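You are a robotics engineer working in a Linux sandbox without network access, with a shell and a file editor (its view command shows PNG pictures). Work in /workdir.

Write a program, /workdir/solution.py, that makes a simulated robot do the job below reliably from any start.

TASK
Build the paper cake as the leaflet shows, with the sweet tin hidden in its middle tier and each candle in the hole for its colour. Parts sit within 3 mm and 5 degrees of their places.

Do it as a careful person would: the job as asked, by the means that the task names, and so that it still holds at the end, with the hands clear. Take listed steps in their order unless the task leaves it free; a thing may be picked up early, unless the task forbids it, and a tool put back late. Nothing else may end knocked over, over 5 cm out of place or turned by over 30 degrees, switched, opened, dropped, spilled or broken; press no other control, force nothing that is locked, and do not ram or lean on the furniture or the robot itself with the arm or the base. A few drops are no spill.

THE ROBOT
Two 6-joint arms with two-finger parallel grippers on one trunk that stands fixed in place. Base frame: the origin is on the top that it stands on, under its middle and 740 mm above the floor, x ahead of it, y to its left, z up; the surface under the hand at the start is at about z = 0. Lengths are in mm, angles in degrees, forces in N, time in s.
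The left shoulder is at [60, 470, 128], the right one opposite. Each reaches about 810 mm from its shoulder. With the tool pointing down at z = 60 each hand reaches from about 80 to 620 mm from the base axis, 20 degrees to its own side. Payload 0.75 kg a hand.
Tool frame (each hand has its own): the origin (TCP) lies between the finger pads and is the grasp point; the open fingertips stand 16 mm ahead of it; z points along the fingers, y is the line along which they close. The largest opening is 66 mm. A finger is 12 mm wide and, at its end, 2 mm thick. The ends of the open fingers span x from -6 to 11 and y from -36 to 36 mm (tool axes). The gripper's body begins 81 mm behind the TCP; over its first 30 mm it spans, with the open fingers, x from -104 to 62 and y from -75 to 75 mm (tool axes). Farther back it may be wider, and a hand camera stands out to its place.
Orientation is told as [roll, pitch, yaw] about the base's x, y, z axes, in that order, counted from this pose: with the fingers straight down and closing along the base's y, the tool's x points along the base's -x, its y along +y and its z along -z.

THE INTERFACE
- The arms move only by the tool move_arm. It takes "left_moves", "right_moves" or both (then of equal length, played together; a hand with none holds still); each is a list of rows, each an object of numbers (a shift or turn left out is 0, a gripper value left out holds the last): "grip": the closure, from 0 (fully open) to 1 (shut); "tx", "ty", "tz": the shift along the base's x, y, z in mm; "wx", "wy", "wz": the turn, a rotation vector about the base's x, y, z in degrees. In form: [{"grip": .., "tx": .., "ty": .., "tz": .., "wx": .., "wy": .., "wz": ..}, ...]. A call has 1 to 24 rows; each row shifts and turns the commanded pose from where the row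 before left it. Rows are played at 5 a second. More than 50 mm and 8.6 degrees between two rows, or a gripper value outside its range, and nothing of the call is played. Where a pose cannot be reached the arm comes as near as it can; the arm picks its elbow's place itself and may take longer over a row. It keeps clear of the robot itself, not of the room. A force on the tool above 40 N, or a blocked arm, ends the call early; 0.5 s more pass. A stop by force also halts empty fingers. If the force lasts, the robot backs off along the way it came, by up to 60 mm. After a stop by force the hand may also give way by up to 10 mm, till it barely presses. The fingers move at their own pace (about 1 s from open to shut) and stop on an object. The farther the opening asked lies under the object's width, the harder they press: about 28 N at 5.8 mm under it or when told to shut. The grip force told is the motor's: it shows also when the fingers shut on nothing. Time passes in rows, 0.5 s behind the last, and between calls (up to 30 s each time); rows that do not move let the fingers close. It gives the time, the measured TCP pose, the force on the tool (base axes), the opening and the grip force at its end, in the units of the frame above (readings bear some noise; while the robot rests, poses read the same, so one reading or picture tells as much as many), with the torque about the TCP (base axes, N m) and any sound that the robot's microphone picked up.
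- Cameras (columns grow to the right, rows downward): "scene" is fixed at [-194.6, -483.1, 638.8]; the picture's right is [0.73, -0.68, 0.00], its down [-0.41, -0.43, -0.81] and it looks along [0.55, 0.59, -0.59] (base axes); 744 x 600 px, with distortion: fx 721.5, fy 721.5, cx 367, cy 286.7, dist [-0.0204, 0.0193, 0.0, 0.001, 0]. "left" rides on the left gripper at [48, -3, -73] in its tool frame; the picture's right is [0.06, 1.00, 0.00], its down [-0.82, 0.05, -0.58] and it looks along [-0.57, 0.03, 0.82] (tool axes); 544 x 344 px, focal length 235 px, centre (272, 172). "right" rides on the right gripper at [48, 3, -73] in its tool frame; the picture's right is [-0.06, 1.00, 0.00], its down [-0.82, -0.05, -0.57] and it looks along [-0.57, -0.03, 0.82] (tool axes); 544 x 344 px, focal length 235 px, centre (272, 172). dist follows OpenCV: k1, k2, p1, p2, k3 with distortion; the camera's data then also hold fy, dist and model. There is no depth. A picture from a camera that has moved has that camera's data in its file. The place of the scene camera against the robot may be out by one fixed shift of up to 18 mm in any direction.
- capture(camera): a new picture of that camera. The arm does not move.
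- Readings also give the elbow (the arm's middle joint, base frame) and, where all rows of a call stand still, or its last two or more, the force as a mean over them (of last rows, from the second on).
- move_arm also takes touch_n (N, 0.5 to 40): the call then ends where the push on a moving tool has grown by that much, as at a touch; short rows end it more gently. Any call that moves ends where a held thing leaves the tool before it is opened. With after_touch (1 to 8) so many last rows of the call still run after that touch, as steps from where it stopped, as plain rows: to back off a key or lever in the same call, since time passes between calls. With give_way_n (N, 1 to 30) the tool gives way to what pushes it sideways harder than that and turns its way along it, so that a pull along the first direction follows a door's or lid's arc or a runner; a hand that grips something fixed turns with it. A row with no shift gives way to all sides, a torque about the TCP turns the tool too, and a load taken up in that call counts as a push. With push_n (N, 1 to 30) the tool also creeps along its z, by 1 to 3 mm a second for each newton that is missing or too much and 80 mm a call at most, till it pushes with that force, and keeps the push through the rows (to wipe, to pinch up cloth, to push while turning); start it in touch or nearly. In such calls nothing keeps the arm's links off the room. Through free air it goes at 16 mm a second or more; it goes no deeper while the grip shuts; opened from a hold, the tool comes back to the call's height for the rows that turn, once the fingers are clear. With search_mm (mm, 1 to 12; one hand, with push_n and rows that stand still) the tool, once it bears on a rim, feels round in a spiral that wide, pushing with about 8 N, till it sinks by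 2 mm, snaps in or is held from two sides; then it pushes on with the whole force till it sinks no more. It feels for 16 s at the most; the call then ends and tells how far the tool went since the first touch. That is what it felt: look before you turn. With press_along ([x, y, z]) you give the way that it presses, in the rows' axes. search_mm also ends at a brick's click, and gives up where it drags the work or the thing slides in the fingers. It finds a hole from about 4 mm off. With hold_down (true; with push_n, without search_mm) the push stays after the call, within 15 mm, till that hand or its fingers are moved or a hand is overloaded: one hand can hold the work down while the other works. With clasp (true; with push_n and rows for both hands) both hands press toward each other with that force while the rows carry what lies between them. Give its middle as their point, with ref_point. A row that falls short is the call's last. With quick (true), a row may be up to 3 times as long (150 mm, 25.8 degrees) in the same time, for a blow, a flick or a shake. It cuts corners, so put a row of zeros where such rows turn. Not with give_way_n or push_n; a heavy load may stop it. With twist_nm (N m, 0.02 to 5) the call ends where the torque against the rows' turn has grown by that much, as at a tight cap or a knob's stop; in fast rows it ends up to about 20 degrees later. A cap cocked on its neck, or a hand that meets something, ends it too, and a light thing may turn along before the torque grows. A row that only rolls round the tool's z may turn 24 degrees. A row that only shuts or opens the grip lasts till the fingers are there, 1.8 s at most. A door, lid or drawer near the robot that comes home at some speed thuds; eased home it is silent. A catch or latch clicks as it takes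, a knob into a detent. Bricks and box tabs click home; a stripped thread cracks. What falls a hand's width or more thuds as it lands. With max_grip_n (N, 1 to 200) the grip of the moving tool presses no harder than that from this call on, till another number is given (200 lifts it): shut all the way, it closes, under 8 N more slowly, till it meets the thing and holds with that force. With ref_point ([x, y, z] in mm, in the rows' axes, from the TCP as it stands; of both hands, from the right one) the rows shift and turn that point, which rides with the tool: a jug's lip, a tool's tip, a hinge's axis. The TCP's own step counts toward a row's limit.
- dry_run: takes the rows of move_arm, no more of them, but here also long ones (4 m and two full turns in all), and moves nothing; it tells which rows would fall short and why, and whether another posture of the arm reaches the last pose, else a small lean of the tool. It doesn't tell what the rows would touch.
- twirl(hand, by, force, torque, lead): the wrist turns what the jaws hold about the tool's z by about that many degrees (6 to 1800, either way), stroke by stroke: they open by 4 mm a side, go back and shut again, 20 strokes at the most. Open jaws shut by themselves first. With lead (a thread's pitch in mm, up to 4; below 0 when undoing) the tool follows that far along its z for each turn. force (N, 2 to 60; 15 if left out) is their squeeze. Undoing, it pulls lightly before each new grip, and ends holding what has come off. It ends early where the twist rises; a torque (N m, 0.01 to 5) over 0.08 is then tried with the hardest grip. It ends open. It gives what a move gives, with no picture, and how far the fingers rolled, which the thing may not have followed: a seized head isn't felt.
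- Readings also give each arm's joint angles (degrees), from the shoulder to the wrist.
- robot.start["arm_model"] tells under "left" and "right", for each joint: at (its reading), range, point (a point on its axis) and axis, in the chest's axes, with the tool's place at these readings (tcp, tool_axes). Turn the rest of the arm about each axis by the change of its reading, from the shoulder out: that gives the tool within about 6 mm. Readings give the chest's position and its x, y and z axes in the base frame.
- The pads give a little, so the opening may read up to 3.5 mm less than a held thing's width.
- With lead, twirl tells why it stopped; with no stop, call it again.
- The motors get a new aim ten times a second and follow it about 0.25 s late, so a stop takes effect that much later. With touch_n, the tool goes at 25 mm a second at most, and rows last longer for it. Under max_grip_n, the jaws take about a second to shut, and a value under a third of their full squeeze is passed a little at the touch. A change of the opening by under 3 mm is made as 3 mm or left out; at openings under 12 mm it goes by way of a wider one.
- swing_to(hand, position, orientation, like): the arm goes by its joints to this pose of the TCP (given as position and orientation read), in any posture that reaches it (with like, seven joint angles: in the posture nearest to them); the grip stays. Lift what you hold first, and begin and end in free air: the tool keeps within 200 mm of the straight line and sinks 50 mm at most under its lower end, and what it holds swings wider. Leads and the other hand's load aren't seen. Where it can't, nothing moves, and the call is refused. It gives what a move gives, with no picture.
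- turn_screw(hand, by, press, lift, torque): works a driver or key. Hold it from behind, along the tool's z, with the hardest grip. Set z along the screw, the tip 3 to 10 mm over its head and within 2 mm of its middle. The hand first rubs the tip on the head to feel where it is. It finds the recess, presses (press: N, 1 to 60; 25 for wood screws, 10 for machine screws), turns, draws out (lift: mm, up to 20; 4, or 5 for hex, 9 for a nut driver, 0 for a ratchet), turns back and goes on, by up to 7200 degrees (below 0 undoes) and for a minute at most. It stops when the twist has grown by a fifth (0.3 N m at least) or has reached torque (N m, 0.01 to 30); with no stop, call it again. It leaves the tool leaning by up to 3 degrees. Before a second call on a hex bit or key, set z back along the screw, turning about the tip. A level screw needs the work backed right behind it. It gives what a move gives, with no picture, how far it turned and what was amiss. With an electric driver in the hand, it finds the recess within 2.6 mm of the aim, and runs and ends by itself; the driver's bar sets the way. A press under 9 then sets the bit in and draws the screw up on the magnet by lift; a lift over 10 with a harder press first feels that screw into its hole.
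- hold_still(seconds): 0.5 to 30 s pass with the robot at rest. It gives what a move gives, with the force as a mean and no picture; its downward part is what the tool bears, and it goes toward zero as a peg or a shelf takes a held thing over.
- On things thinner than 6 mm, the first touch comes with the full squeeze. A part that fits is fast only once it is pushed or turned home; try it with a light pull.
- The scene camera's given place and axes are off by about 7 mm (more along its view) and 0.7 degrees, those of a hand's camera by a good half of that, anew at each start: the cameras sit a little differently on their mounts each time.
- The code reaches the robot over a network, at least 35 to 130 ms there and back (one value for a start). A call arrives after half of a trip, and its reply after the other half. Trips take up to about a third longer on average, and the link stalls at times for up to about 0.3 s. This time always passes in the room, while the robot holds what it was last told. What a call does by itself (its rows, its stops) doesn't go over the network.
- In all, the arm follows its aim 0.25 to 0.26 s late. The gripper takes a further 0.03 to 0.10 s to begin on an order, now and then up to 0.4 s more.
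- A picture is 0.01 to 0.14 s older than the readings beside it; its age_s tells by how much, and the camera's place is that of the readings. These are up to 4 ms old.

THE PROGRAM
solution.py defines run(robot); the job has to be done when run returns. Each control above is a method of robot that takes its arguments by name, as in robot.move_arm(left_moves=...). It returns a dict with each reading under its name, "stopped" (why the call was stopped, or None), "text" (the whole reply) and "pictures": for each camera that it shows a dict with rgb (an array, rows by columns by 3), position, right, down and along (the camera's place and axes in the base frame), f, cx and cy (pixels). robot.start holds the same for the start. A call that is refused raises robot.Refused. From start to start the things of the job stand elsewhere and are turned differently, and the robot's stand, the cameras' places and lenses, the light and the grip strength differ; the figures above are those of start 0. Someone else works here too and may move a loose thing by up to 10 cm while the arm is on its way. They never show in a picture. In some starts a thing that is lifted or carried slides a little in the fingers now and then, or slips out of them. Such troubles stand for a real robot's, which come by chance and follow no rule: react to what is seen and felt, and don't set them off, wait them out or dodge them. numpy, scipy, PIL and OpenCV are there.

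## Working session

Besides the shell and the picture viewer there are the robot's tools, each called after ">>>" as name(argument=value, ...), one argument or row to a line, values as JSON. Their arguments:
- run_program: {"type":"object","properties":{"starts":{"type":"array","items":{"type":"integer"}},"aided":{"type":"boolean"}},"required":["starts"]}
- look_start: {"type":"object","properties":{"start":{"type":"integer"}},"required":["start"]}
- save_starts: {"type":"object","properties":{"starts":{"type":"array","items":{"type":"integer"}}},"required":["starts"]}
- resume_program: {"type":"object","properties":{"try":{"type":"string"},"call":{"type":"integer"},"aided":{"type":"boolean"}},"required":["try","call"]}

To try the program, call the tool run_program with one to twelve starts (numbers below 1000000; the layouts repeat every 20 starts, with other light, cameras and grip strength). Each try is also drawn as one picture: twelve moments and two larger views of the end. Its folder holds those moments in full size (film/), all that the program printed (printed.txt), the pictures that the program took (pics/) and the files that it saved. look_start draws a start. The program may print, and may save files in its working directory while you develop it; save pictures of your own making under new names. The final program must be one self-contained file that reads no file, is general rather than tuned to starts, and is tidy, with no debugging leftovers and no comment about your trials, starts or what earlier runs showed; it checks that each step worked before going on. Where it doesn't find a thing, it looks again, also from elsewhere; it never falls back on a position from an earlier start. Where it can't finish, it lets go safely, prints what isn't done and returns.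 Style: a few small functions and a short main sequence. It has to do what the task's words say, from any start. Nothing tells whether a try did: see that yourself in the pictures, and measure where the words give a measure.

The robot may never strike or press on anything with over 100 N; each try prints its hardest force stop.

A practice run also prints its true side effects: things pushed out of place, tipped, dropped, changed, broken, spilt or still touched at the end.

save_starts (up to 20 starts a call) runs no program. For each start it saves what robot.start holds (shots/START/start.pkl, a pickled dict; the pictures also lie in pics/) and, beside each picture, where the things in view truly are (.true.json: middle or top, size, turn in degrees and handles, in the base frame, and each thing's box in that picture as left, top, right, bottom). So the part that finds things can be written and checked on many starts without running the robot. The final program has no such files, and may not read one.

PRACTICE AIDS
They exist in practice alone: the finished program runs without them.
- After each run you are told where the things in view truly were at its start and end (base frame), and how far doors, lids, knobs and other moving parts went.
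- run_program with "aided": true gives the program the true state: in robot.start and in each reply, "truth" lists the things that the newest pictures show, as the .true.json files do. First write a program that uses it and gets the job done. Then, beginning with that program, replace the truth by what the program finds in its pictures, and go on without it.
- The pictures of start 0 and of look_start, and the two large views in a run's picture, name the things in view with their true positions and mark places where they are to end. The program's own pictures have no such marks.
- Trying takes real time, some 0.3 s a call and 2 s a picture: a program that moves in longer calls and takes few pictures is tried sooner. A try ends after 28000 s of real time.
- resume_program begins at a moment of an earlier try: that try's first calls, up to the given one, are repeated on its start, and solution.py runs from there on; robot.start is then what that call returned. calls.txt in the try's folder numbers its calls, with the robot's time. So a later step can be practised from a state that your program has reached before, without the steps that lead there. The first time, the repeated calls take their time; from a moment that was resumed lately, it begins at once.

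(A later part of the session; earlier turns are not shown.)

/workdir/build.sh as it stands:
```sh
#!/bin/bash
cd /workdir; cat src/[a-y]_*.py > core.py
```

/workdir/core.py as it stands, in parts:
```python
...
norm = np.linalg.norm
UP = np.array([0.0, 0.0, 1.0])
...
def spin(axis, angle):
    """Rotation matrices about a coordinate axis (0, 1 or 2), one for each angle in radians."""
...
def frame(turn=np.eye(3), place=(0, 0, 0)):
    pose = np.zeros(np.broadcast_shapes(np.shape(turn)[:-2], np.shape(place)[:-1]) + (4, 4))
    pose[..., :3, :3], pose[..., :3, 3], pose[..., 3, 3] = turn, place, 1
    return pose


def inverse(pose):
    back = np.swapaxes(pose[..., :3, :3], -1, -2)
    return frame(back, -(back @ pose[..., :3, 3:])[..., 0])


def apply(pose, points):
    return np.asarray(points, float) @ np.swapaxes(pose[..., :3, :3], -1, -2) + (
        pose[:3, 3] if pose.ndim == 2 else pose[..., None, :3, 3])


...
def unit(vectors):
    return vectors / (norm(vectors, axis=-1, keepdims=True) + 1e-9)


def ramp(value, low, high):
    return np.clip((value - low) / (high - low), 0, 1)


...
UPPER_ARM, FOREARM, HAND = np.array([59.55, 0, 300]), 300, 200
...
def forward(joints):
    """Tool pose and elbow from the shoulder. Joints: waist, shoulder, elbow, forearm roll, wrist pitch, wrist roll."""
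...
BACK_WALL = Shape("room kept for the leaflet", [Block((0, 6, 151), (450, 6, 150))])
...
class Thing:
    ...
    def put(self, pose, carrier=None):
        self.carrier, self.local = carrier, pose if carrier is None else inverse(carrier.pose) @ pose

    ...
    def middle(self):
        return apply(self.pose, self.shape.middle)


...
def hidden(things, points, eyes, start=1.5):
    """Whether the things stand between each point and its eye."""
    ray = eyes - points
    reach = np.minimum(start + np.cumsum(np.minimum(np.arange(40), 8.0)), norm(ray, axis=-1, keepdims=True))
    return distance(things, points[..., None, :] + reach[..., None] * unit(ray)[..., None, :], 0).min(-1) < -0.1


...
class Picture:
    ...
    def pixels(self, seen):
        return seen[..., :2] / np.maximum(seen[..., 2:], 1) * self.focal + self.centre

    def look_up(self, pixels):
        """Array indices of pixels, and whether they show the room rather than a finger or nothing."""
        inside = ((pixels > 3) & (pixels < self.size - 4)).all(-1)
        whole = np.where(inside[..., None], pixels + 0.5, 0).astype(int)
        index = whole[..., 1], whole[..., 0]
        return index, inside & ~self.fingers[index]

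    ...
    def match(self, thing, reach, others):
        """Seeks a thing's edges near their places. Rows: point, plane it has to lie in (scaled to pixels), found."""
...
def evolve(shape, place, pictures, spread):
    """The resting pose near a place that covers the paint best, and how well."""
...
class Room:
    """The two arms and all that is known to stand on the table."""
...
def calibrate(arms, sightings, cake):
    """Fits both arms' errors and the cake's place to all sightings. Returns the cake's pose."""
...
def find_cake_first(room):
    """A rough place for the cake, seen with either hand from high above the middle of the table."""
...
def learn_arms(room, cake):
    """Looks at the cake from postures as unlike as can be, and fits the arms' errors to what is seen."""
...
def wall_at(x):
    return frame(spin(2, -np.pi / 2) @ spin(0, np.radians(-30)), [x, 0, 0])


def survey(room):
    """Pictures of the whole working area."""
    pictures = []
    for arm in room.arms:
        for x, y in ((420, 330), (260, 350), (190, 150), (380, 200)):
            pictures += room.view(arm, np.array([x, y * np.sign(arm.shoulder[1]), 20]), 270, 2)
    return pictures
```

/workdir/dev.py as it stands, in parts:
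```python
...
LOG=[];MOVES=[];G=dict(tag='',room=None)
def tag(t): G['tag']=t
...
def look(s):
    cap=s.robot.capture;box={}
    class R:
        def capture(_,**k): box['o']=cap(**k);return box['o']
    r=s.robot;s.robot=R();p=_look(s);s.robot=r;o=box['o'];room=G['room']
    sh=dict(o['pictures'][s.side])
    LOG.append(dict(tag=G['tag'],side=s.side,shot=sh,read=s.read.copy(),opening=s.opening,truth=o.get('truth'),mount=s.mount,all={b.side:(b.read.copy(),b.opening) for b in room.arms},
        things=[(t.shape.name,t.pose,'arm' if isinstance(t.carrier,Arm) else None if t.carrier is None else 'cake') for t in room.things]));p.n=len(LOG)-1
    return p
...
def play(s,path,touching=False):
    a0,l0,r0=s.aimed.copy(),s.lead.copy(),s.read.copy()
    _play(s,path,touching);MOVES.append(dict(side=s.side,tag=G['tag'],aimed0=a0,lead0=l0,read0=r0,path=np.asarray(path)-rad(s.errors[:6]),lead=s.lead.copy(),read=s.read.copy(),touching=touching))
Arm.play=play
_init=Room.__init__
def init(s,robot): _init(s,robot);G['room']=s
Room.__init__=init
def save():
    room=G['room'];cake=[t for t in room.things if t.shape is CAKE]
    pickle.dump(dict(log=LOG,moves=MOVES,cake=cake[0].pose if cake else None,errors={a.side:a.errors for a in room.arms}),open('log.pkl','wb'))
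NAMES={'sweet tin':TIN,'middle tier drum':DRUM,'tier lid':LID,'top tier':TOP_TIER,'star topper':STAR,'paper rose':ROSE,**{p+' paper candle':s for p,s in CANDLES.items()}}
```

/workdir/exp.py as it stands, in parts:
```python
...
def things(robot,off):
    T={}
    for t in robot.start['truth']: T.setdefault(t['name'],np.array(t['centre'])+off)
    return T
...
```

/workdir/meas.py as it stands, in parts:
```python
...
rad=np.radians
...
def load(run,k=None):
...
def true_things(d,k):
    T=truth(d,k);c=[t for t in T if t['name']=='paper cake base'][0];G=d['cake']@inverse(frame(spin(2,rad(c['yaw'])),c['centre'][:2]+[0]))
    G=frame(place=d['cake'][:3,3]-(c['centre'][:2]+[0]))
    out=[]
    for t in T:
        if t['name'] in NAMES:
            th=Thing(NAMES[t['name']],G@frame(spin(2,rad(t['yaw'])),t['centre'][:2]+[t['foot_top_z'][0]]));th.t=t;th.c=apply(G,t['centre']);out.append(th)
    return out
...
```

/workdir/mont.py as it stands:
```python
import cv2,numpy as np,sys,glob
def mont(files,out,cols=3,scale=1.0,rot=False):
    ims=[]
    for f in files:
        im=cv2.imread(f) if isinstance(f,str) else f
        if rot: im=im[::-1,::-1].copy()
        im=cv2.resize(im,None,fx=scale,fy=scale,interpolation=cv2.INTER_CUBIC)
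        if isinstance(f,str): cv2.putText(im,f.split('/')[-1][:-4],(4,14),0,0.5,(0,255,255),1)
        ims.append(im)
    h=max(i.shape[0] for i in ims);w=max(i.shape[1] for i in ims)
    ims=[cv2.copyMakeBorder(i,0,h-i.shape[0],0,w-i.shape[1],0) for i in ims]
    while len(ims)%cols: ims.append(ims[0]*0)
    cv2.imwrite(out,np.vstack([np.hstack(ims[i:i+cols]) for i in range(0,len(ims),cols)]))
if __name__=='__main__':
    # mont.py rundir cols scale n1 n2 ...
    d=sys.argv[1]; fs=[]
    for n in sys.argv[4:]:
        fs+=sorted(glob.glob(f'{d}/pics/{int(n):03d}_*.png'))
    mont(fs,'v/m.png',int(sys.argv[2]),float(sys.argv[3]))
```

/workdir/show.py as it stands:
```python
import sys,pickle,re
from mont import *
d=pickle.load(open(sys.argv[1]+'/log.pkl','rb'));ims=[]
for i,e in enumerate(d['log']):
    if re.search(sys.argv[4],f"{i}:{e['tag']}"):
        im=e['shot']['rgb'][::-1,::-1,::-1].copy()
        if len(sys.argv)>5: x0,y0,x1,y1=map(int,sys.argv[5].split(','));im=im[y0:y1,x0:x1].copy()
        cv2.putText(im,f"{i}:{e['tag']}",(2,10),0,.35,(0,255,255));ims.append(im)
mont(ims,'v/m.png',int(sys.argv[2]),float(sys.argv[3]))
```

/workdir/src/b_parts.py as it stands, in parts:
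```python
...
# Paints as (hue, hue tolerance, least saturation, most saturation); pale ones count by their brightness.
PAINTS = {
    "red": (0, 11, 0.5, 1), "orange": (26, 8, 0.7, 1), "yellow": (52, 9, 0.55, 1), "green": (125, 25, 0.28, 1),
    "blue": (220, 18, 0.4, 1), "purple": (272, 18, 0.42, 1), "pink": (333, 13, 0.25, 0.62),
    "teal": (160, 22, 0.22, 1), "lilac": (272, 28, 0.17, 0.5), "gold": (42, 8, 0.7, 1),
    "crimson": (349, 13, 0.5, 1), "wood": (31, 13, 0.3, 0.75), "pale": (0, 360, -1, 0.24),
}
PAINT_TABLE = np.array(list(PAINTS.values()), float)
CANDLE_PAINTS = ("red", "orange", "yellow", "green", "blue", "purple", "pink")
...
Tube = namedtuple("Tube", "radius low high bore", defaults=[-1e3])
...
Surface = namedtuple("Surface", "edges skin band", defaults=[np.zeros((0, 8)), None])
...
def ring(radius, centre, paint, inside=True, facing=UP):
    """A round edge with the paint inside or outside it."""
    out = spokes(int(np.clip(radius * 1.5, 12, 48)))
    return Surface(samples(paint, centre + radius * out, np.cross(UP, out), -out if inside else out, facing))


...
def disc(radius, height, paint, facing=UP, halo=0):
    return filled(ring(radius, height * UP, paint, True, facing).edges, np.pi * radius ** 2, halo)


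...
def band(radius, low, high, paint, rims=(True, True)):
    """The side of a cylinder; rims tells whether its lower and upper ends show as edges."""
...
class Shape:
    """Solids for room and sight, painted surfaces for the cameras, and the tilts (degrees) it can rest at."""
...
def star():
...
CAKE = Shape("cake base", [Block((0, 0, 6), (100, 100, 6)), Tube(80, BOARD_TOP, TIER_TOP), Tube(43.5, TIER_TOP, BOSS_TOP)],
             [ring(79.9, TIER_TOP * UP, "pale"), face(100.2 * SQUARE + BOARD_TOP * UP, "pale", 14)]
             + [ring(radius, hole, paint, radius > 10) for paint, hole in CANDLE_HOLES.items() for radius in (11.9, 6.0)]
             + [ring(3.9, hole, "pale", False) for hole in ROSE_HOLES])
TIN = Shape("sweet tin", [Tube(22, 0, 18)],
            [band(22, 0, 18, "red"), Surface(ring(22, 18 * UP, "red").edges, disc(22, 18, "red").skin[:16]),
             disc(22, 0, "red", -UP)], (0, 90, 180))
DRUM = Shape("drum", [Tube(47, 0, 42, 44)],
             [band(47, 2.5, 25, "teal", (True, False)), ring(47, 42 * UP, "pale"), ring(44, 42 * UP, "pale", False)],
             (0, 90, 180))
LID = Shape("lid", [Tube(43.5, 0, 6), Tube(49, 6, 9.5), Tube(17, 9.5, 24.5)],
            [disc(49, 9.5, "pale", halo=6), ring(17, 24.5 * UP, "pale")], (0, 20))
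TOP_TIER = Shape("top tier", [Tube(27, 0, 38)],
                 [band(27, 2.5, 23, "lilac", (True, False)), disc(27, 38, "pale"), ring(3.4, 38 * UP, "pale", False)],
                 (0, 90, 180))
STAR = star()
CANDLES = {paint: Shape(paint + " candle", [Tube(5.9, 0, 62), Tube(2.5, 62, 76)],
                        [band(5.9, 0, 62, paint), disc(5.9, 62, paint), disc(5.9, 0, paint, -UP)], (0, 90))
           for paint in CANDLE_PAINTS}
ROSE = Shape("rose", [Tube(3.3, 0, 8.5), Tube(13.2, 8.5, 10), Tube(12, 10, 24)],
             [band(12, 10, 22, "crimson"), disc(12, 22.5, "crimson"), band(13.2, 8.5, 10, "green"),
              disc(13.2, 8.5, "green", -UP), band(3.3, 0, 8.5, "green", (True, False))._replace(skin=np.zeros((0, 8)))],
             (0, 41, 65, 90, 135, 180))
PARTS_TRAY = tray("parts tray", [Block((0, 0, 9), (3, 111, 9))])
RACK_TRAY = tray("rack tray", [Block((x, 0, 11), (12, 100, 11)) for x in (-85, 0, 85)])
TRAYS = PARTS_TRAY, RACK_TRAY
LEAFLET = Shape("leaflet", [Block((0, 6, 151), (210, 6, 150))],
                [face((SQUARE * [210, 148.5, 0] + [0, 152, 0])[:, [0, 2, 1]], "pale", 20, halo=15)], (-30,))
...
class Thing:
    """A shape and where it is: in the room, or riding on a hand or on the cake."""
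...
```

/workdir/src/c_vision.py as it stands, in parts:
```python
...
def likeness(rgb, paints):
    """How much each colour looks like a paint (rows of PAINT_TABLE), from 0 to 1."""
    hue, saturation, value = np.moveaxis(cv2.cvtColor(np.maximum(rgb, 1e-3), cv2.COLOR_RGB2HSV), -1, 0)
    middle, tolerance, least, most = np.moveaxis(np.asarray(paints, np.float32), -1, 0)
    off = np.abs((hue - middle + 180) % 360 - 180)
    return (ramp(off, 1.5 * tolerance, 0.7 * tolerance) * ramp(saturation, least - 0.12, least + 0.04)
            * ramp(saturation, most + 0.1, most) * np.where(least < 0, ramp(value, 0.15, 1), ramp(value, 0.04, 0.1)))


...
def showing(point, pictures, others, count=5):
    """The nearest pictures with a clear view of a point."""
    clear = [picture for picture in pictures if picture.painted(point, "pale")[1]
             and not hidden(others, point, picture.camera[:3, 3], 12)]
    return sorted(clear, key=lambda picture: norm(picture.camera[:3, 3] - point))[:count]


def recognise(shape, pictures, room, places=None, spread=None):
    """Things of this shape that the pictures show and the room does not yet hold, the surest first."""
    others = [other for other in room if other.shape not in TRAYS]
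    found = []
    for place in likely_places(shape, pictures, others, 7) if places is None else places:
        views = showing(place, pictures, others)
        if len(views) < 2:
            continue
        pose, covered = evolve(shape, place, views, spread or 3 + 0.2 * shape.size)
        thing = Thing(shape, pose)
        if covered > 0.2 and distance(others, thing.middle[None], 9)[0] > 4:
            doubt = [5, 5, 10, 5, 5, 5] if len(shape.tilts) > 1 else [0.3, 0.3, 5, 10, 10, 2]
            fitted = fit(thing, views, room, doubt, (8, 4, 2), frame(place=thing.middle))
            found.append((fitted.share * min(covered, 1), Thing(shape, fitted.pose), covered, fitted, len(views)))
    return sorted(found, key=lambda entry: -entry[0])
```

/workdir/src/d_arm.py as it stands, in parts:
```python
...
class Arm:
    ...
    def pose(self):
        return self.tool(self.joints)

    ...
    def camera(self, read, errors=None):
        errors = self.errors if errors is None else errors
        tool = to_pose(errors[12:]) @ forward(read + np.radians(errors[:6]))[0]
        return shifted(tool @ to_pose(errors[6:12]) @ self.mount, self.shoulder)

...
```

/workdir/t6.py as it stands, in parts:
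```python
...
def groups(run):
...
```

View /workdir/v/m.png

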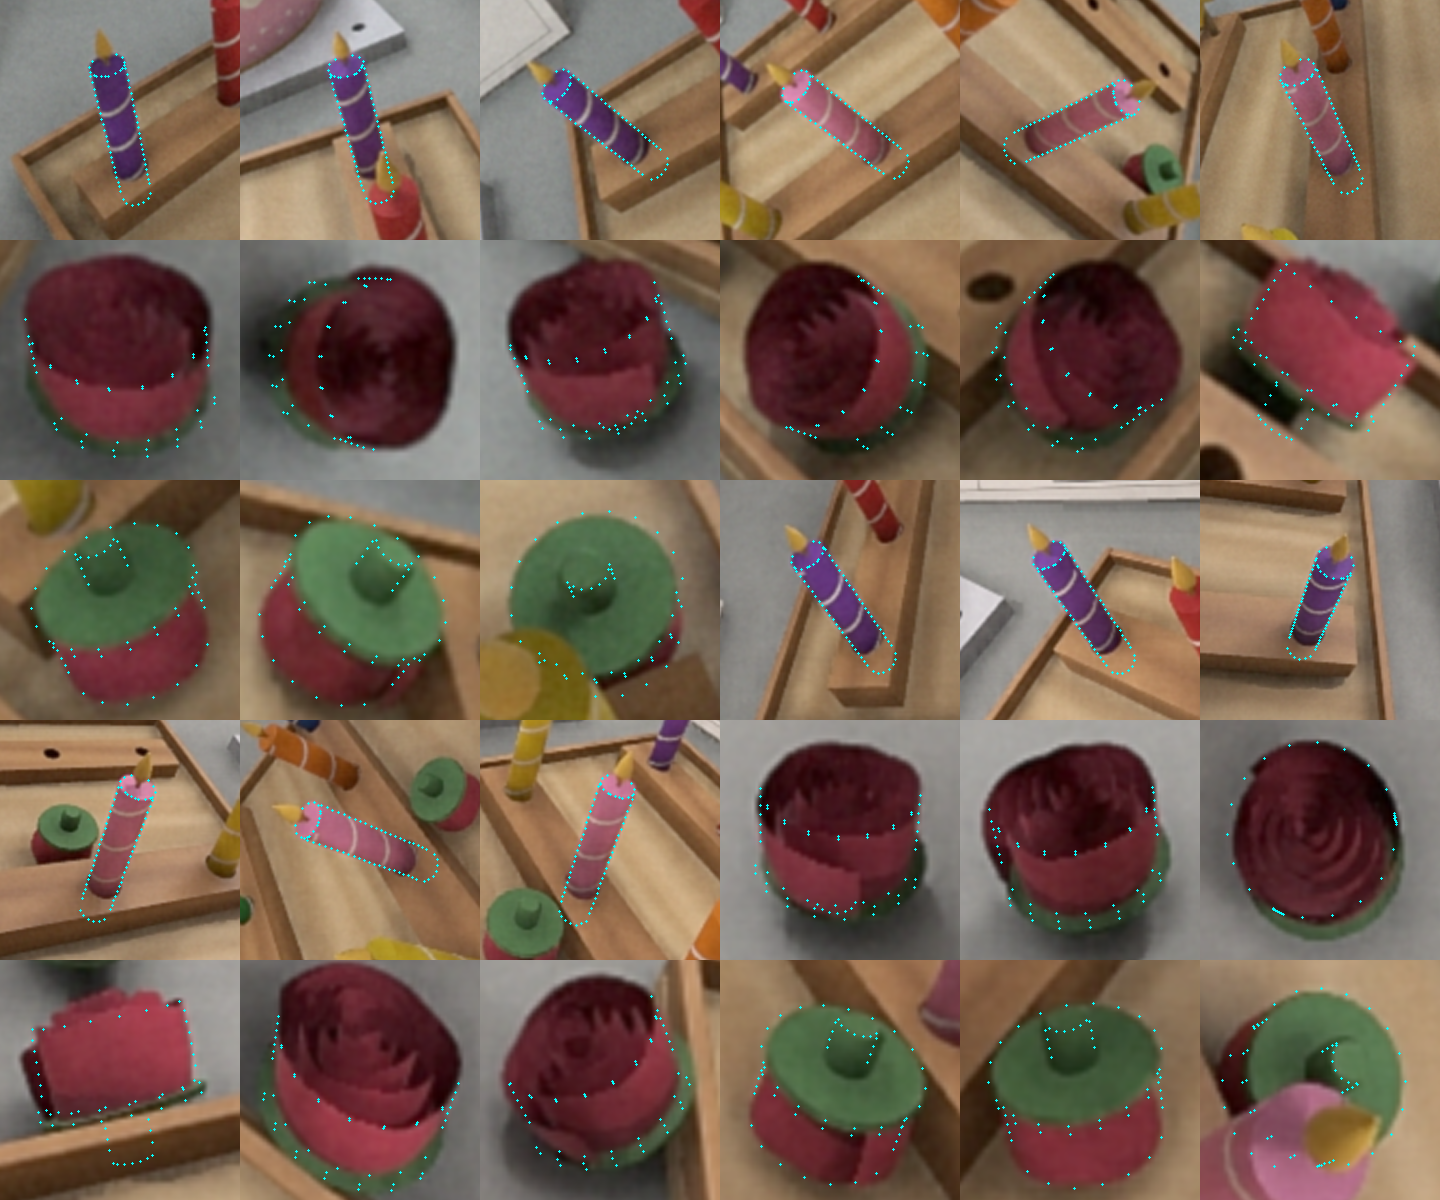

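```bash
cd /workdir && cat > t7.py <<'E'
from t6 import *
from collections import defaultdict
C=defaultdict(list);D=defaultdict(list)
names=list(PAINTS)
for run in '007_start10 008_start11 008_start12 008_start13 008_start27'.split():
    d,TT,G=groups('runs/'+run)
    for th,ps in G:
        if th.shape is ROSE or th.t.get('tilt',0)>5: th.put(evolve(th.shape,th.c,ps,4)[0])
        f=fit(th,ps,TT,[3,3,10,5,5,5] if th.shape is not ROSE else [15,15,15,5,5,5],(8,4,2,2));th.put(f.pose)
        sk=th.shape.skin;sk=sk[sk[:,6]>0]
        if 'candle' in th.shape.name: sk=sk[sk[:,2]>16]
        for p in ps:
            w=apply(th.pose,sk[:,:3]);n=sk[:,3:6]@th.pose[:3,:3].T;ok=(unit(p.camera[:3,3]-w)*n).sum(1)>.45
            idx,sh=p.look_up(p.pixels(apply(inverse(p.camera),w)));ok&=sh&~hidden(TT,w,p.camera[:3,3],4)
            hsv=cv2.cvtColor(p.rgb,cv2.COLOR_RGB2HSV)[idx]
            for pt in set(sk[:,7]):
                C[th.shape.name,names[int(pt)]].append(hsv[ok&(sk[:,7]==pt)])
            rows=p.match(th,4,[t for t in TT if t.shape is not STAR]);rows=rows[rows[:,7]>0]
            loc=apply(inverse(th.pose),rows[:,:3]);pl=rows[:,3:6]@th.pose[:3,:3];miss=(rows[:,:3]*rows[:,3:6]).sum(1)-rows[:,6]
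            for l,q,m in zip(loc,pl,miss):
                r=norm(l[:2]);D[th.shape.name.split()[-1] if 'candle' in th.shape.name else th.shape.name,round(r,1),round(l[2],1) if abs(l[2]*2-round(l[2]*2))<1e-3 else -1].append([q[:2]@l[:2]/max(r,1e-6),q[2],m])
for k,v in sorted(C.items()):
    v=np.vstack(v)
    if not len(v): continue
    h0=PAINTS[k[1]][0];v[:,0]=(v[:,0]-h0+180)%360-180+h0
    print(k,len(v),*[np.percentile(v[:,i],[10,30,50,70,90]).round(0 if i==0 else 2) for i in range(3)])
for k,v in sorted(D.items()):
    v=np.array(v)
    if len(v)<25 or 'star' in k[0]: continue
    x=least_squares(lambda x:np.r_[v[:,:2]@x+v[:,2],.3*x],[0,0],loss='cauchy',f_scale=.5).x
    print(k[0],float(k[1]),float(k[2]),len(v),x)
E
python t7.py
```

```text
('drum', 'teal') 171 [ 92. 113. 121. 131. 138.] [0.2  0.22 0.23 0.24 0.27] [0.3  0.35 0.39 0.43 0.5 ]
('lid', 'pale') 863 [28. 34. 35. 37. 47.] [0.07 0.11 0.13 0.15 0.17] [0.65 0.79 0.85 0.91 1.  ]
('pink candle', 'pink') 399 [336. 339. 346. 353. 360.] [0.39 0.43 0.46 0.5  0.54] [0.39 0.49 0.57 0.7  0.78]
('purple candle', 'purple') 419 [271. 274. 279. 290. 317.] [0.26 0.5  0.56 0.6  0.63] [0.25 0.31 0.39 0.46 0.53]
('rose', 'crimson') 784 [351. 352. 354. 356. 365.] [0.54 0.68 0.71 0.75 0.84] [0.11 0.17 0.22 0.28 0.43]
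('rose', 'green') 249 [ 30.  75.  96. 105. 112.] [0.32 0.38 0.4  0.43 0.51] [0.14 0.21 0.28 0.34 0.39]
('star', 'gold') 578 [35. 36. 36. 37. 41.] [0.72 0.85 0.88 0.91 0.94] [0.43 0.48 0.52 0.55 0.57]
('star', 'wood') 122 [26. 27. 29. 30. 31.] [0.48 0.53 0.55 0.57 0.63] [0.23 0.29 0.33 0.42 0.49]
('sweet tin', 'red') 437 [-4. -1.  3.  5.  9.] [0.47 0.63 0.69 0.72 0.76] [0.25 0.35 0.55 0.63 0.7 ]
('top tier', 'lilac') 181 [299. 310. 317. 325. 343.] [0.18 0.21 0.22 0.24 0.26] [0.29 0.35 0.38 0.41 0.47]
('top tier', 'pale') 810 [27. 34. 36. 38. 60.] [0.   0.1  0.12 0.15 0.16] [0.81 0.86 0.9  0.99 1.  ]
candle 5.9 -1.0 568 [ -0.01 296.02]
candle 5.9 62.0 422 [0.09 0.05]
drum 44.0 42.0 720 [-0.01 -0.05]
drum 47.0 42.0 711 [0.34 0.13]
lid 17.0 24.5 371 [-0.72 -0.58]
lid 49.0 9.5 718 [ 0.22 -0.03]
rose 3.3 -1.0 61 [ 0.25 -0.4 ]
rose 3.3 0.0 53 [-0.03  0.1 ]
rose 12.0 -1.0 369 [  0.01 186.71]
rose 12.0 10.0 177 [-0.48 -0.3 ]
rose 12.0 22.0 194 [-0.09  0.24]
rose 12.0 22.5 279 [ 0.1  -0.31]
rose 13.2 8.5 170 [-0.34 -0.2 ]
rose 13.2 10.0 92 [-1.45  0.02]
sweet tin 22.0 0.0 145 [-0.54  1.73]
sweet tin 22.0 4.0 26 [-1.29  0.1 ]
sweet tin 22.0 6.0 29 [-0.99  0.11]
sweet tin 22.0 8.0 30 [-0.71  0.11]
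sweet tin 22.0 10.0 30 [-0.6   0.09]
sweet tin 22.0 12.0 30 [-0.38  0.08]
sweet tin 22.0 14.0 30 [-0.27  0.08]
sweet tin 22.0 16.0 30 [-0.19  0.08]
sweet tin 22.0 18.0 579 [-0.37 -0.01]
top tier 3.4 38.0 180 [-0.43 -0.02]
top tier 27.0 -1.0 33 [0.1  0.12]
top tier 27.0 2.5 30 [-0.28  0.39]
top tier 27.0 38.0 600 [ 0.11 -0.  ]
```

```bash
cd /workdir && python - <<'E'
s=open('src/b_parts.py').read()
a=s.index('PAINTS = {');b=s.index('PAINT_TABLE =')
s=s[:a]+'''PAINTS = {
    "red": (2, 11, 0.56, 1), "orange": (25, 8, 0.72, 1), "yellow": (49, 9, 0.58, 1), "green": (115, 32, 0.3, 1),
    "blue": (224, 20, 0.36, 1), "purple": (278, 20, 0.42, 1), "pink": (340, 15, 0.28, 0.56),
    "teal": (138, 42, 0.18, 0.45), "lilac": (298, 40, 0.16, 0.36), "gold": (39, 8, 0.74, 1),
    "crimson": (353, 11, 0.55, 1), "wood": (31, 13, 0.3, 0.75), "pale": (0, 360, -1, 0.24),
}
'''+s[b:]
a=s.index('TIN = Shape');b=s.index('PARTS_TRAY =')
s=s[:a]+'''TIN = Shape("sweet tin", [Tube(22, 0, 18)],
            [band(21, 1.3, 13, "red", (True, False)), band(22, 13.5, 17.4, "red", (False, False)),
             Surface(ring(21.7, 17.9 * UP, "red").edges, disc(22, 18, "red").skin[:16]), disc(21, 0, "red", -UP)],
            (0, 90, 180))
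DRUM = Shape("drum", [Tube(47, 0, 42, 44)],
             [band(47, 2.5, 25, "teal", (True, False)), ring(47.3, 42 * UP, "pale"), ring(44, 42 * UP, "pale", False)],
             (0, 90, 180))
LID = Shape("lid", [Tube(43.5, 0, 6), Tube(49, 6, 10), Tube(16.2, 10, 24)],
            [disc(49.2, 10, "pale", halo=6), ring(16.3, 24.2 * UP, "pale")], (0, 20))
TOP_TIER = Shape("top tier", [Tube(27, 0, 38)],
                 [band(27, 2.8, 23, "lilac", (True, False)), disc(27.1, 38, "pale"), ring(3.1, 38 * UP, "pale", False)],
                 (0, 90, 180))
STAR = star()
CANDLES = {paint: Shape(paint + " candle", [Tube(5.9, 0, 62), Tube(2.5, 62, 76)],
                        [band(5.9, 0, 62, paint), disc(5.9, 62, paint), disc(5.9, 0, paint, -UP),
                         band(2.2, 64, 71, "gold", (False, False))._replace(band=None)], (0, 90))
           for paint in CANDLE_PAINTS}
ROSE = Shape("rose", [Tube(3.4, 0, 8.3), Tube(13.2, 8.3, 10), Tube(12, 10, 22)],
             [band(11.8, 9.6, 22, "crimson"), disc(12, 22.2, "crimson"), band(12.8, 8.3, 9.3, "green", (True, False)),
              disc(12.8, 8.3, "green", -UP), band(3.4, 0, 8.3, "green", (True, False))._replace(skin=np.zeros((0, 8)))],
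             (0, 41, 65, 90, 135, 180))
'''+s[b:]
open('src/b_parts.py','w').write(s)
s=open('src/c_vision.py').read()
s=s.replace("ramp(saturation, least - 0.12, least + 0.04)","ramp(saturation, least - np.clip(0.35 * least, 0.01, 0.12), least + 0.03)")
s=s.replace("""    return sorted(clear, key=lambda picture: norm(picture.camera[:3, 3] - point))[:count]""","""    clear.sort(key=lambda picture: norm(picture.camera[:3, 3] - point))
    return [picture for picture in clear if picture.arm is clear[0].arm][:count]""")
s=s.replace("if covered > 0.2 and","if covered > 0.0 and")
open('src/c_vision.py','w').write(s)
E
./build.sh; cat t5.py; cat > t5.py <<'E'
from meas import *
import time
for run in sys.argv[1:]:
    d,A,P=load('runs/'+run);k=int(run.split('start')[-1]);TT=true_things(d,k)
    ps=[p for p in P if p.e['tag'] in('survey',)]
    room=[Thing(CAKE,d['cake'])];t0=time.time()
    def show(sh,F):
        c=[t for t in TT if t.shape is sh]
        print('  ',sh.name,len(c),' | '.join(f"{min([norm(t.c-f[1].middle) for t in c]+[999]):.0f}mm cov{f[2]:.2f} sh{f[3].share:.2f} n{f[3].count} v{f[4]}" for f in F[:6 if sh is ROSE else 2]))
    print(run)
    F=recognise(LEAFLET,ps,room,[np.array([x,y,130.]) for x in(580,630) for y in (-40,40)],30);room.append(F[0][1])
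    for y in (280,-250):
        F=recognise(PARTS_TRAY,ps,room,[np.array([340,y,17.])],30);room.append(F[0][1])
    for sh in [LID,DRUM,TOP_TIER,TIN,STAR,*CANDLES.values(),ROSE]:
        F=recognise(sh,ps,room);show(sh,F)
        if F: room.append(F[0][1])
    print(time.time()-t0)
E
python t5.py 007_start10 008_start11 008_start12
```

```text
from meas import *
import time
ims=[]
for k in map(int,sys.argv[1:]):
    d,A,P=load(f'runs/006_start{k}');TT=true_things(d,k);cake=Thing(CAKE,d['cake']);room=[cake,Thing(TRUNK,np.eye(4))]
    S=[p for p in P if p.e['tag']=='survey'];t0=time.time()
    f=recognise(LEAFLET,S,room,[np.r_[600,cake.middle[1]+y,130] for y in(-60,60)],30);print(k,'leaflet',[(round(e[2],2),round(e[3].share,2),e[4],e[1].pose[:3,3].round(0),np.degrees(np.arctan2(*e[1].pose[1::-1,0])).round(0)) for e in f]);room.append(f[0][1])
    f=recognise(PARTS_TRAY,S,room);print(' trays',[(round(e[2],2),round(e[3].share,2),e[4],e[1].pose[:3,3].round(0),np.degrees(np.arctan2(*e[1].pose[1::-1,0])).round(0)) for e in f]);room+=[e[1] for e in f[:2]]
    for sh in [DRUM,TOP_TIER,LID,TIN,STAR,*CANDLES.values(),ROSE]:
        f=recognise(sh,S,room);o=''
        for e in f[:(5 if sh is ROSE else 2)]:
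            t=min([t for t in TT if t.shape is sh],key=lambda t:norm(t.c-e[1].middle));err=e[1].middle-t.c
            o+=f" [{e[2]:.2f} {e[3].share:.2f} n{e[4]} "+(f"{err.round(0)} t{np.degrees(np.arccos(e[1].pose[2,2])):.0f}/{t.t['tilt']}]" if norm(err)<25 else f"FALSE]")
        print('  ',sh.name,o);room+=[e[1] for e in f[:(4 if sh is ROSE else 1)]]
    print(time.time()-t0);ims+=[draw(S[i],room[2:]) for i in (3,9,11)]
mont(ims,'v/m.png',3,1)
007_start10Traceback (most recent call last):
  File "/workdir/t5.py", line 11, in <module>
    F=recognise(LEAFLET,ps,room,[np.array([x,y,130.]) for x in(580,630) for y in (-40,40)],30);room.append(F[0][1])
                                                                                                           ~^^^
IndexError: list index out of range
```

```bash
cd /workdir && python show.py runs/008_start12 4 .7 survey
```

```text
(no output)
```

View /workdir/v/m.png

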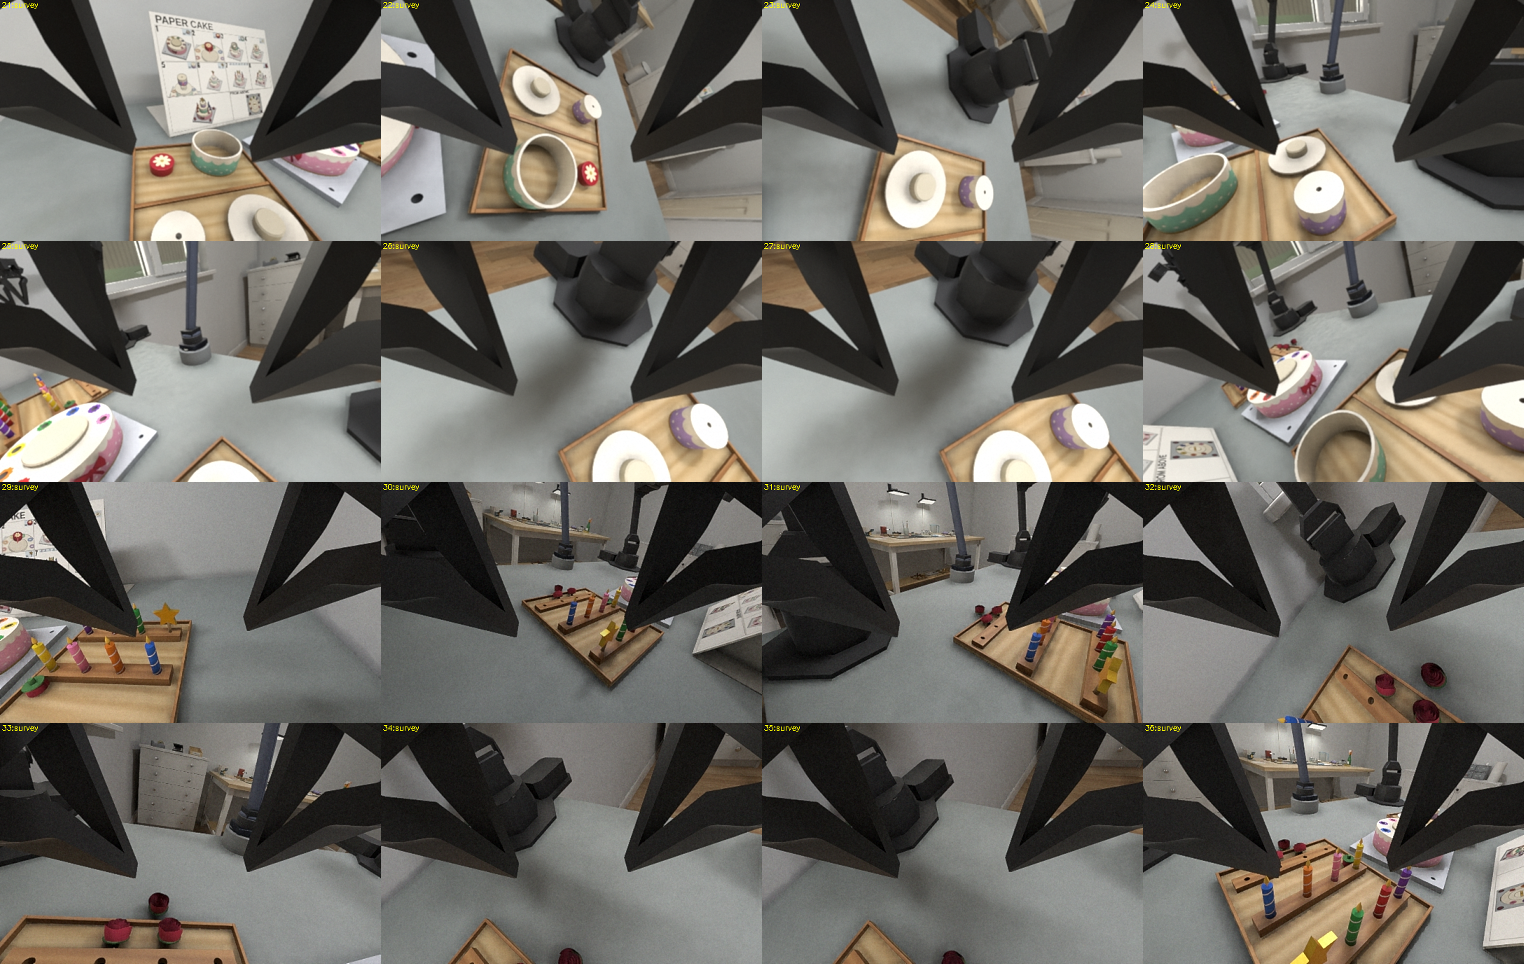

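```bash
cd /workdir && cat > t8.py <<'E'
from meas import *
import glob
def feats(q):
    tool,elbow=forward(q);out=spin(2,q[0])[:,0]
    wrist,hand=tool[:3,3]-HAND*tool[:3,2],tool[:3,3]-110*tool[:3,2];ra=unit(wrist-elbow);tw=np.cross(UP,hand-wrist)
    tx=np.cross(UP,50*tool[:3,0]);pa=unit(np.cross(ra,tool[:3,2]))
    F=[[0,0,0],[out@elbow,out@(wrist-elbow),out@(hand-wrist)],[out@(wrist-elbow),out@(hand-wrist),out@tool[:3,0]*50],[tw@ra,tx@ra,0],[tw@pa,tx@pa,0],[tx@tool[:3,2],0,0]]
    sag=[0,out@(3.0*elbow+0.7*wrist+1.3*hand),out@(0.7*wrist+1.3*hand-2.0*elbow),9*tw@ra,3*tw@pa,0]
    return np.array(F),np.array(sag)/1000
for f in sorted(glob.glob('runs/008*/log.pkl')+['runs/007_start10/log.pkl']):
  d=pickle.load(open(f,'rb'))
  for side in ('left','right'):
    M=[m for m in d['moves'] if m['side']==side][1:];o=[]
    for j in range(6):
        X=[];Y=[]
        for m in M:
            p=np.vstack([m['aimed0'],m['path']])[:,j];
            tail=p[-1]-p[max(0,len(p)-4)]
            if abs(tail)<rad(.3): continue
            F1,s1=feats(m['path'][-1]);F0,s0=feats(m['aimed0'])
            g1,g0=np.sign(m['lead'][j]),np.sign(m['lead0'][j])
            X.append([-(g1-g0),-(g1*abs(s1[j])-g0*abs(s0[j])),*(F1[j]-F0[j])/1000])
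            Y.append(np.degrees(m['read'][j]-m['path'][-1][j]-(m['lead'][j]-m['lead0'][j]))+(s1[j]-s0[j]))
        X=np.array(X);Y=np.array(Y);x=least_squares(lambda x:np.r_[X@x-Y,.003*x],np.zeros(5),loss='soft_l1',f_scale=.03).x
        o.append(f"{x[:2+(np.abs(X[:,2:]).sum(0)>0).sum()]}~{np.median(np.abs(X@x-Y)):.2f}")
    print(f[5:16],side[0],*o)
E
python t8.py
```

```text
007_start10 l [0.26 0.  ]~0.15 [ 0.25  0.28  4.26 -5.59  8.05]~0.16 [-0.68  2.04  6.26  3.89 -2.88]~0.20 [ 0.5   1.68 -9.45  7.03]~0.31 [ 0.48 -2.16 -1.77  0.74]~0.18 [  0.14   0.   -14.45]~0.45
007_start10 r [0.19 0.  ]~0.16 [3.43 0.3  3.05 2.07 3.13]~0.25 [  2.    -2.66 -10.65  -7.52   1.04]~0.39 [-0.88  4.56 25.97 -0.53]~1.60 [ 5.69  5.79 -6.51  1.24]~0.86 [ 0.44  0.   -5.83]~0.61
008_start11 l [0.42 0.  ]~0.31 [ 0.39  0.4   6.72  1.17 14.34]~0.39 [  1.27  -1.36  -9.71  -4.76 -15.96]~0.38 [-0.2   0.49  9.62 -7.42]~0.19 [-0.    5.24 -6.63 15.19]~0.25 [ 0.19 -0.   -6.27]~0.39
008_start11 r [0.34 0.  ]~0.19 [ -1.58   1.87 -14.59  25.42 -64.75]~0.41 [ 1.45 -1.78  1.26 -3.87 11.42]~0.58 [-0.18  1.52  3.41  8.91]~0.12 [-0.34  4.22 10.53 -5.97]~0.38 [ 0.16  0.   -8.16]~0.56
008_start12 l [0.37 0.  ]~0.17 [ 0.25  0.31  4.55 -4.43  6.77]~0.06 [-1.63  3.71 15.85 11.99  5.1 ]~0.23 [ -0.26   0.78  12.1  -22.33]~0.42 [ 0.3  -4.67  9.59 12.47]~0.15 [0.41 0.   1.13]~0.46
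008_start12 r [0.38 0.  ]~0.21 [ 0.13  0.35  0.54  2.57 -3.56]~0.18 [-0.    0.78  1.25  0.48  1.27]~0.43 [-0.33  2.23 -0.61 -4.02]~0.52 [ 0.01  0.87 10.47  6.78]~0.15 [ 0.37 -0.   -3.98]~0.57
008_start13 l [0.28 0.  ]~0.29 [  0.82   0.21   7.19 -16.48  10.47]~0.12 [ 1.06 -0.93  5.95 -0.12  2.85]~0.16 [ -0.21  -0.16  15.79 -16.43]~0.25 [ -0.36   5.33  -1.85 -19.95]~0.17 [ 0.31  0.   -8.62]~0.31
008_start13 r [0.29 0.  ]~0.22 [-0.14  0.46  0.58  6.74  5.64]~0.13 [-1.57  3.2   8.41  1.07 13.5 ]~0.38 [-6.19  8.13 98.94 10.95]~1.47 [  0.49  -4.84   2.25 -14.84]~0.17 [ 0.23  0.   -1.92]~0.45
008_start27 l [0.15 0.  ]~0.32 [ 0.45  0.13  3.24 -1.74  3.27]~0.26 [-1.66  4.32  4.15  4.03 -9.11]~0.28 [ -0.98   3.67   2.19 -24.12]~0.75 [ 0.13 -0.49 -0.74  4.01]~0.31 [ 0.47  0.   -4.28]~0.52
008_start27 r [0.44 0.  ]~0.17 [ 1.11 -0.25  6.61 -1.79 10.67]~0.10 [ 2.83 -4.55  5.32  6.5   4.03]~0.34 [-0.32  0.75 11.16 -0.62]~0.41 [ -0.07   1.65   8.52 -11.68]~0.18 [0.5  0.   5.13]~0.54
```

```bash
cd /workdir && python - <<'E'
from meas import *
d=pickle.load(open('runs/008_start13/log.pkl','rb'))
M=[m for m in d['moves'] if m['side']=='left']
for a,b in list(zip(M,M[1:]))[2:22]:
    print(len(a['path']),np.degrees(a['read']-a['path'][-1]),np.degrees(b['read0']-a['read']),np.degrees(a['path'][-1]-a['path'][-3]).round(1),np.sign(a['lead']-a['lead0']).astype(int))
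E
sed -n 1,30p runs/008_start13/calls.txt | tr '\n' ';'
```

```text
72 [-0.25  0.81  0.61  3.69 -0.77 -3.93] [ 0.19 -0.35  0.44  0.26 -0.33 -0.21] [-0.1  0.   0.1  0.2 -0.2  0.3] [-1  1  0  1  0  0]
32 [-0.29 -1.07  0.53  0.11 -0.42 -0.56] [ 0.07 -0.84  1.48  0.06 -0.62  0.44] [ 0.2  0.4 -0.6 -0.5  0.6  0.1] [ 1  0 -1 -1  1  0]
71 [ 0.02  0.48 -0.07  0.93 -1.   -0.88] [ 0.27 -0.16  0.19 -0.33 -0.09  0.41] [-0.1 -0.1  0.2  0.1 -0.2 -0.7] [-1 -1  1  1 -1 -1]
80 [ 0.17  0.17  0.38 -0.92 -0.19  0.51] [ 0.12 -0.4   0.56 -0.12 -0.32  0.19] [-0.1  0.1 -0.  -0.  -0.2  0.5] [ 0  1 -1 -1  0  1]
82 [-0.37 -0.38  0.07 -0.13 -0.45 -0.01] [ 0.16 -0.1   0.29 -0.15 -0.1   0.27] [-0.   0.2 -0.1 -0.2 -0.1 -0.5] [ 0  0  0  0  0 -1]
35 [  8.84   0.98  -9.99 -16.72   7.78   3.7 ] [ 0.05 -0.14  0.07  0.01 -0.06  0.05] [ 0.   0.4  0.6  0.5 -0.6 -0.9] [1 0 1 1 0 0]
86 [  8.82  -4.21   0.08  -6.17   5.49 -19.34] [ 0.01 -0.41  0.49  0.12 -0.16 -0.21] [-0.2  0.1 -0.   0.1 -0.1  0.4] [-1  0 -1  0  0  1]
15 [ 0.02  0.13 -0.91 -0.34  0.53  0.31] [ 0.04 -0.88  1.54 -0.09 -0.79 -0.2 ] [ 0.3  0.5 -0.9 -0.5  0.4  0.1] [ 1  0  0 -1  1  0]
77 [-0.43  0.38 -0.93  0.35  0.07 -0.12] [ 0.17 -0.52  0.94 -0.03 -0.5   0.2 ] [-0.2  0.3 -0.3 -0.   0.  -0.8] [-1  0  0  0  0 -1]
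40 [ 0.14 -0.63  1.39  0.01 -2.04 -0.47] [0. 0. 0. 0. 0. 0.] [ 0.2 -0.3  0.3  0.  -0.   0.7] [ 1 -1  1  1 -1  1]
12 [-0.59  0.02  0.    0.35  0.12 -0.16] [ 0.01 -0.17 -0.   -0.01  0.07 -0.05] [ 0.3 -0.4  0.7 -0.4 -0.7  0.5] [ 0  0  0 -1  0  0]
53 [ 0.06 -0.86  0.61  0.37 -0.55 -0.46] [ 0.09 -0.59  0.82 -0.09 -0.38 -0.14] [-0.2  0.3 -0.3  0.2  0.2  0.5] [-1  1 -1  1  1  0]
14 [ 0.24  1.   -0.76 -0.39 -0.12  0.43] [-0.06 -0.45  0.52 -0.03 -0.19 -0.14] [-0.4 -0.3  0.6 -0.1 -0.  -0.5] [ 0 -1  1 -1 -1 -1]
36 [-0.53  0.03 -0.05  0.21 -0.24 -0.12] [ 0.28 -0.32  0.28  0.04  0.06  0.21] [ 0.5 -0.1  0.2 -0.3 -0.1  0.1] [1 0 0 0 0 1]
14 [ 0.05  0.44  0.06 -0.04  0.02  0.12] [ 0.22 -0.42  0.34 -0.05  0.06  0.16] [-0.5 -0.1 -0.1 -0.1 -0.1 -0.3] [-1  0 -1  0  0 -1]
52 [ 42.56   4.01  -8.66 -32.09   5.84  -8.28] [ 0.08 -0.51  0.34  0.   -0.01  0.05] [-0.4 -0.   0.1  0.3 -0.1  0.1] [0 0 1 1 0 1]
20 [ 15.51   0.83  -3.91 -37.3    7.89 -14.62] [ 0.1  -0.5   0.35  0.01 -0.03  0.08] [-0.2 -0.   0.   0.4 -0.1  0.1] [0 0 0 0 0 0]
31 [-0.16  0.47 -0.05 -0.39  0.27  0.55] [ 0.19 -0.34  0.4  -0.04 -0.07  0.18] [ 0.4  0.1 -0.1 -0.3 -0.   0. ] [ 1  1 -1 -1  0  0]
41 [-0.24  0.26 -0.48 -0.    0.25 -0.35] [0. 0. 0. 0. 0. 0.] [-0.  -0.1 -0.   0.1  0.1 -0.6] [-1 -1  0  1  1 -1]
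18 [-0.04  0.02 -0.06 -0.31 -0.06  0.13] [ 0.02 -0.02 -0.11 -0.01  0.15 -0.08] [ 0.2  0.4  0.  -0.5 -0.2  0.2] [ 1  1  1 -1 -1  1]
1 3.8 s move_arm;2 6.2 s move_arm;3 6.3 s capture;4 12.0 s move_arm;5 13.7 s move_arm;6 13.8 s capture;7 19.5 s move_arm;8 24.9 s move_arm;9 30.2 s move_arm;10 31.0 s move_arm;11 31.1 s capture;12 36.7 s move_arm;13 39.0 s move_arm;14 39.1 s capture;15 44.9 s move_arm;16 50.3 s move_arm;17 55.7 s move_arm;18 55.7 s capture;19 61.4 s move_arm;20 66.9 s move_arm;21 72.3 s move_arm;22 74.7 s move_arm;23 74.8 s capture;24 80.5 s move_arm;25 85.9 s move_arm;26 91.3 s move_arm;27 94.1 s move_arm;28 94.2 s capture;29 100.0 s move_arm;30 101.2 s move_arm;
```

```bash
cd /workdir && python - <<'E'
s=open('dev.py').read()
s=s.replace("""def init(s,robot): _init(s,robot);G['room']=s""","""RAW=[]
class Spy:
    def __init__(s,r): s.r=r;s.start=r.start;s.Refused=r.Refused;RAW.append(('start',{},s.strip(r.start)))
    def strip(s,o): return {k:({c:{a:b for a,b in p.items() if a!='rgb'} for c,p in v.items()} if k=='pictures' else v) for k,v in o.items()}
    def __getattr__(s,n):
        def f(**k):
            o=getattr(s.r,n)(**k);RAW.append((n,k,s.strip(o)));return o
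        return f
def init(s,robot): _init(s,Spy(robot));G['room']=s""").replace("dict(log=LOG,","dict(raw=RAW,log=LOG,").replace("touching=touching))","touching=touching,call=len(RAW)-1))").replace("LOG.append(dict(","LOG.append(dict(call=len(RAW)-1,")
open('dev.py','w').write(s)
E
cat > solution.py <<'E'
import sys; sys.path.insert(0,'/workdir')
from dev import *
def run(robot):
    room=Room(robot)
    try:
        wall=Thing(BACK_WALL,wall_at(470));room.things.append(wall);tag('first')
        cake=Thing(CAKE,find_cake_first(room));cake.put(frame(spin(2,np.arctan2(cake.pose[1,0],cake.pose[0,0])),cake.pose[:3,3]*[1,1,0]));room.things.append(cake);wall.put(wall_at(max(470,cake.middle[0]+90)))
        tag('tour');S=learn_arms(room,cake);print(len(S),norm(calibrate.miss,axis=1).max().round(1),round(time.process_time()))
        tag('survey');survey(room)
    finally: save()
E
```

```text
(no output)
```

>>> run_program(
  starts=[13],
  aided=true,
)

```text
start 13: the program ran to its end; ended at 341 s after 122 calls; force stops 0; side effects: none; picture: runs/010_start13/film.png
truly, at the start (base frame, mm): paper cake base middle [380.0, 45.0, 34.0], turned -90.0 degrees; middle tier drum middle [421.0, 240.0, 29.0], turned -95.0 degrees; sweet tin middle [431.0, 373.0, 17.0], turned 79.0 degrees; tier lid middle [287.0, 250.0, 20.0], turned -95.0 degrees; top tier middle [319.0, 383.0, 27.0], turned 176.0 degrees; star topper middle [450.0, -296.0, 45.0], turned -90.0 degrees; red paper candle middle [450.0, -188.0, 46.0], turned -90.0 degrees; orange paper candle middle [365.0, -242.0, 46.0], turned -90.0 degrees; yellow paper candle middle [365.0, -134.0, 46.0], turned -90.0 degrees; green paper candle middle [450.0, -242.0, 46.0], turned -90.0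 degrees; blue paper candle middle [365.0, -296.0, 46.0], turned -90.0 degrees; purple paper candle middle [450.0, -134.0, 46.0], turned -90.0 degrees; pink paper candle middle [365.0, -188.0, 46.0], turned -90.0 degrees; paper rose middle [297.0, -322.0, 22.0], turned -158.0 degrees; paper rose middle [267.0, -79.0, 13.0], turned -1.0 degrees; paper rose middle [254.0, -177.0, 19.0], turned 83.0 degrees
truly, at the end (base frame, mm): paper cake base middle [380.0, 45.0, 34.0], turned -90.0 degrees; middle tier drum middle [421.0, 240.0, 29.0], turned -95.0 degrees; sweet tin middle [431.0, 373.0, 17.0], turned 79.0 degrees; tier lid middle [287.0, 250.0, 20.0], turned -95.0 degrees; top tier middle [319.0, 383.0, 27.0], turned 176.0 degrees; star topper middle [450.0, -296.0, 45.0], turned -90.0 degrees; red paper candle middle [450.0, -188.0, 46.0], turned -90.0 degrees; orange paper candle middle [365.0, -242.0, 46.0], turned -90.0 degrees; yellow paper candle middle [365.0, -134.0, 46.0], turned -90.0 degrees; green paper candle middle [450.0, -242.0, 46.0], turned -90.0 degrees; blue paper candle middle [365.0, -296.0, 46.0], turned -90.0 degrees; purple paper candle middle [450.0, -134.0, 46.0], turned -90.0 degrees; pink paper candle middle [365.0, -188.0, 46.0], turned -90.0 degrees; paper rose middle [297.0, -322.0, 22.0], turned -158.0 degrees; paper rose middle [267.0, -79.0, 13.0], turned -1.0 degrees; paper rose middle [254.0, -177.0, 19.0], turned 83.0 degrees
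20 3.9 6
```

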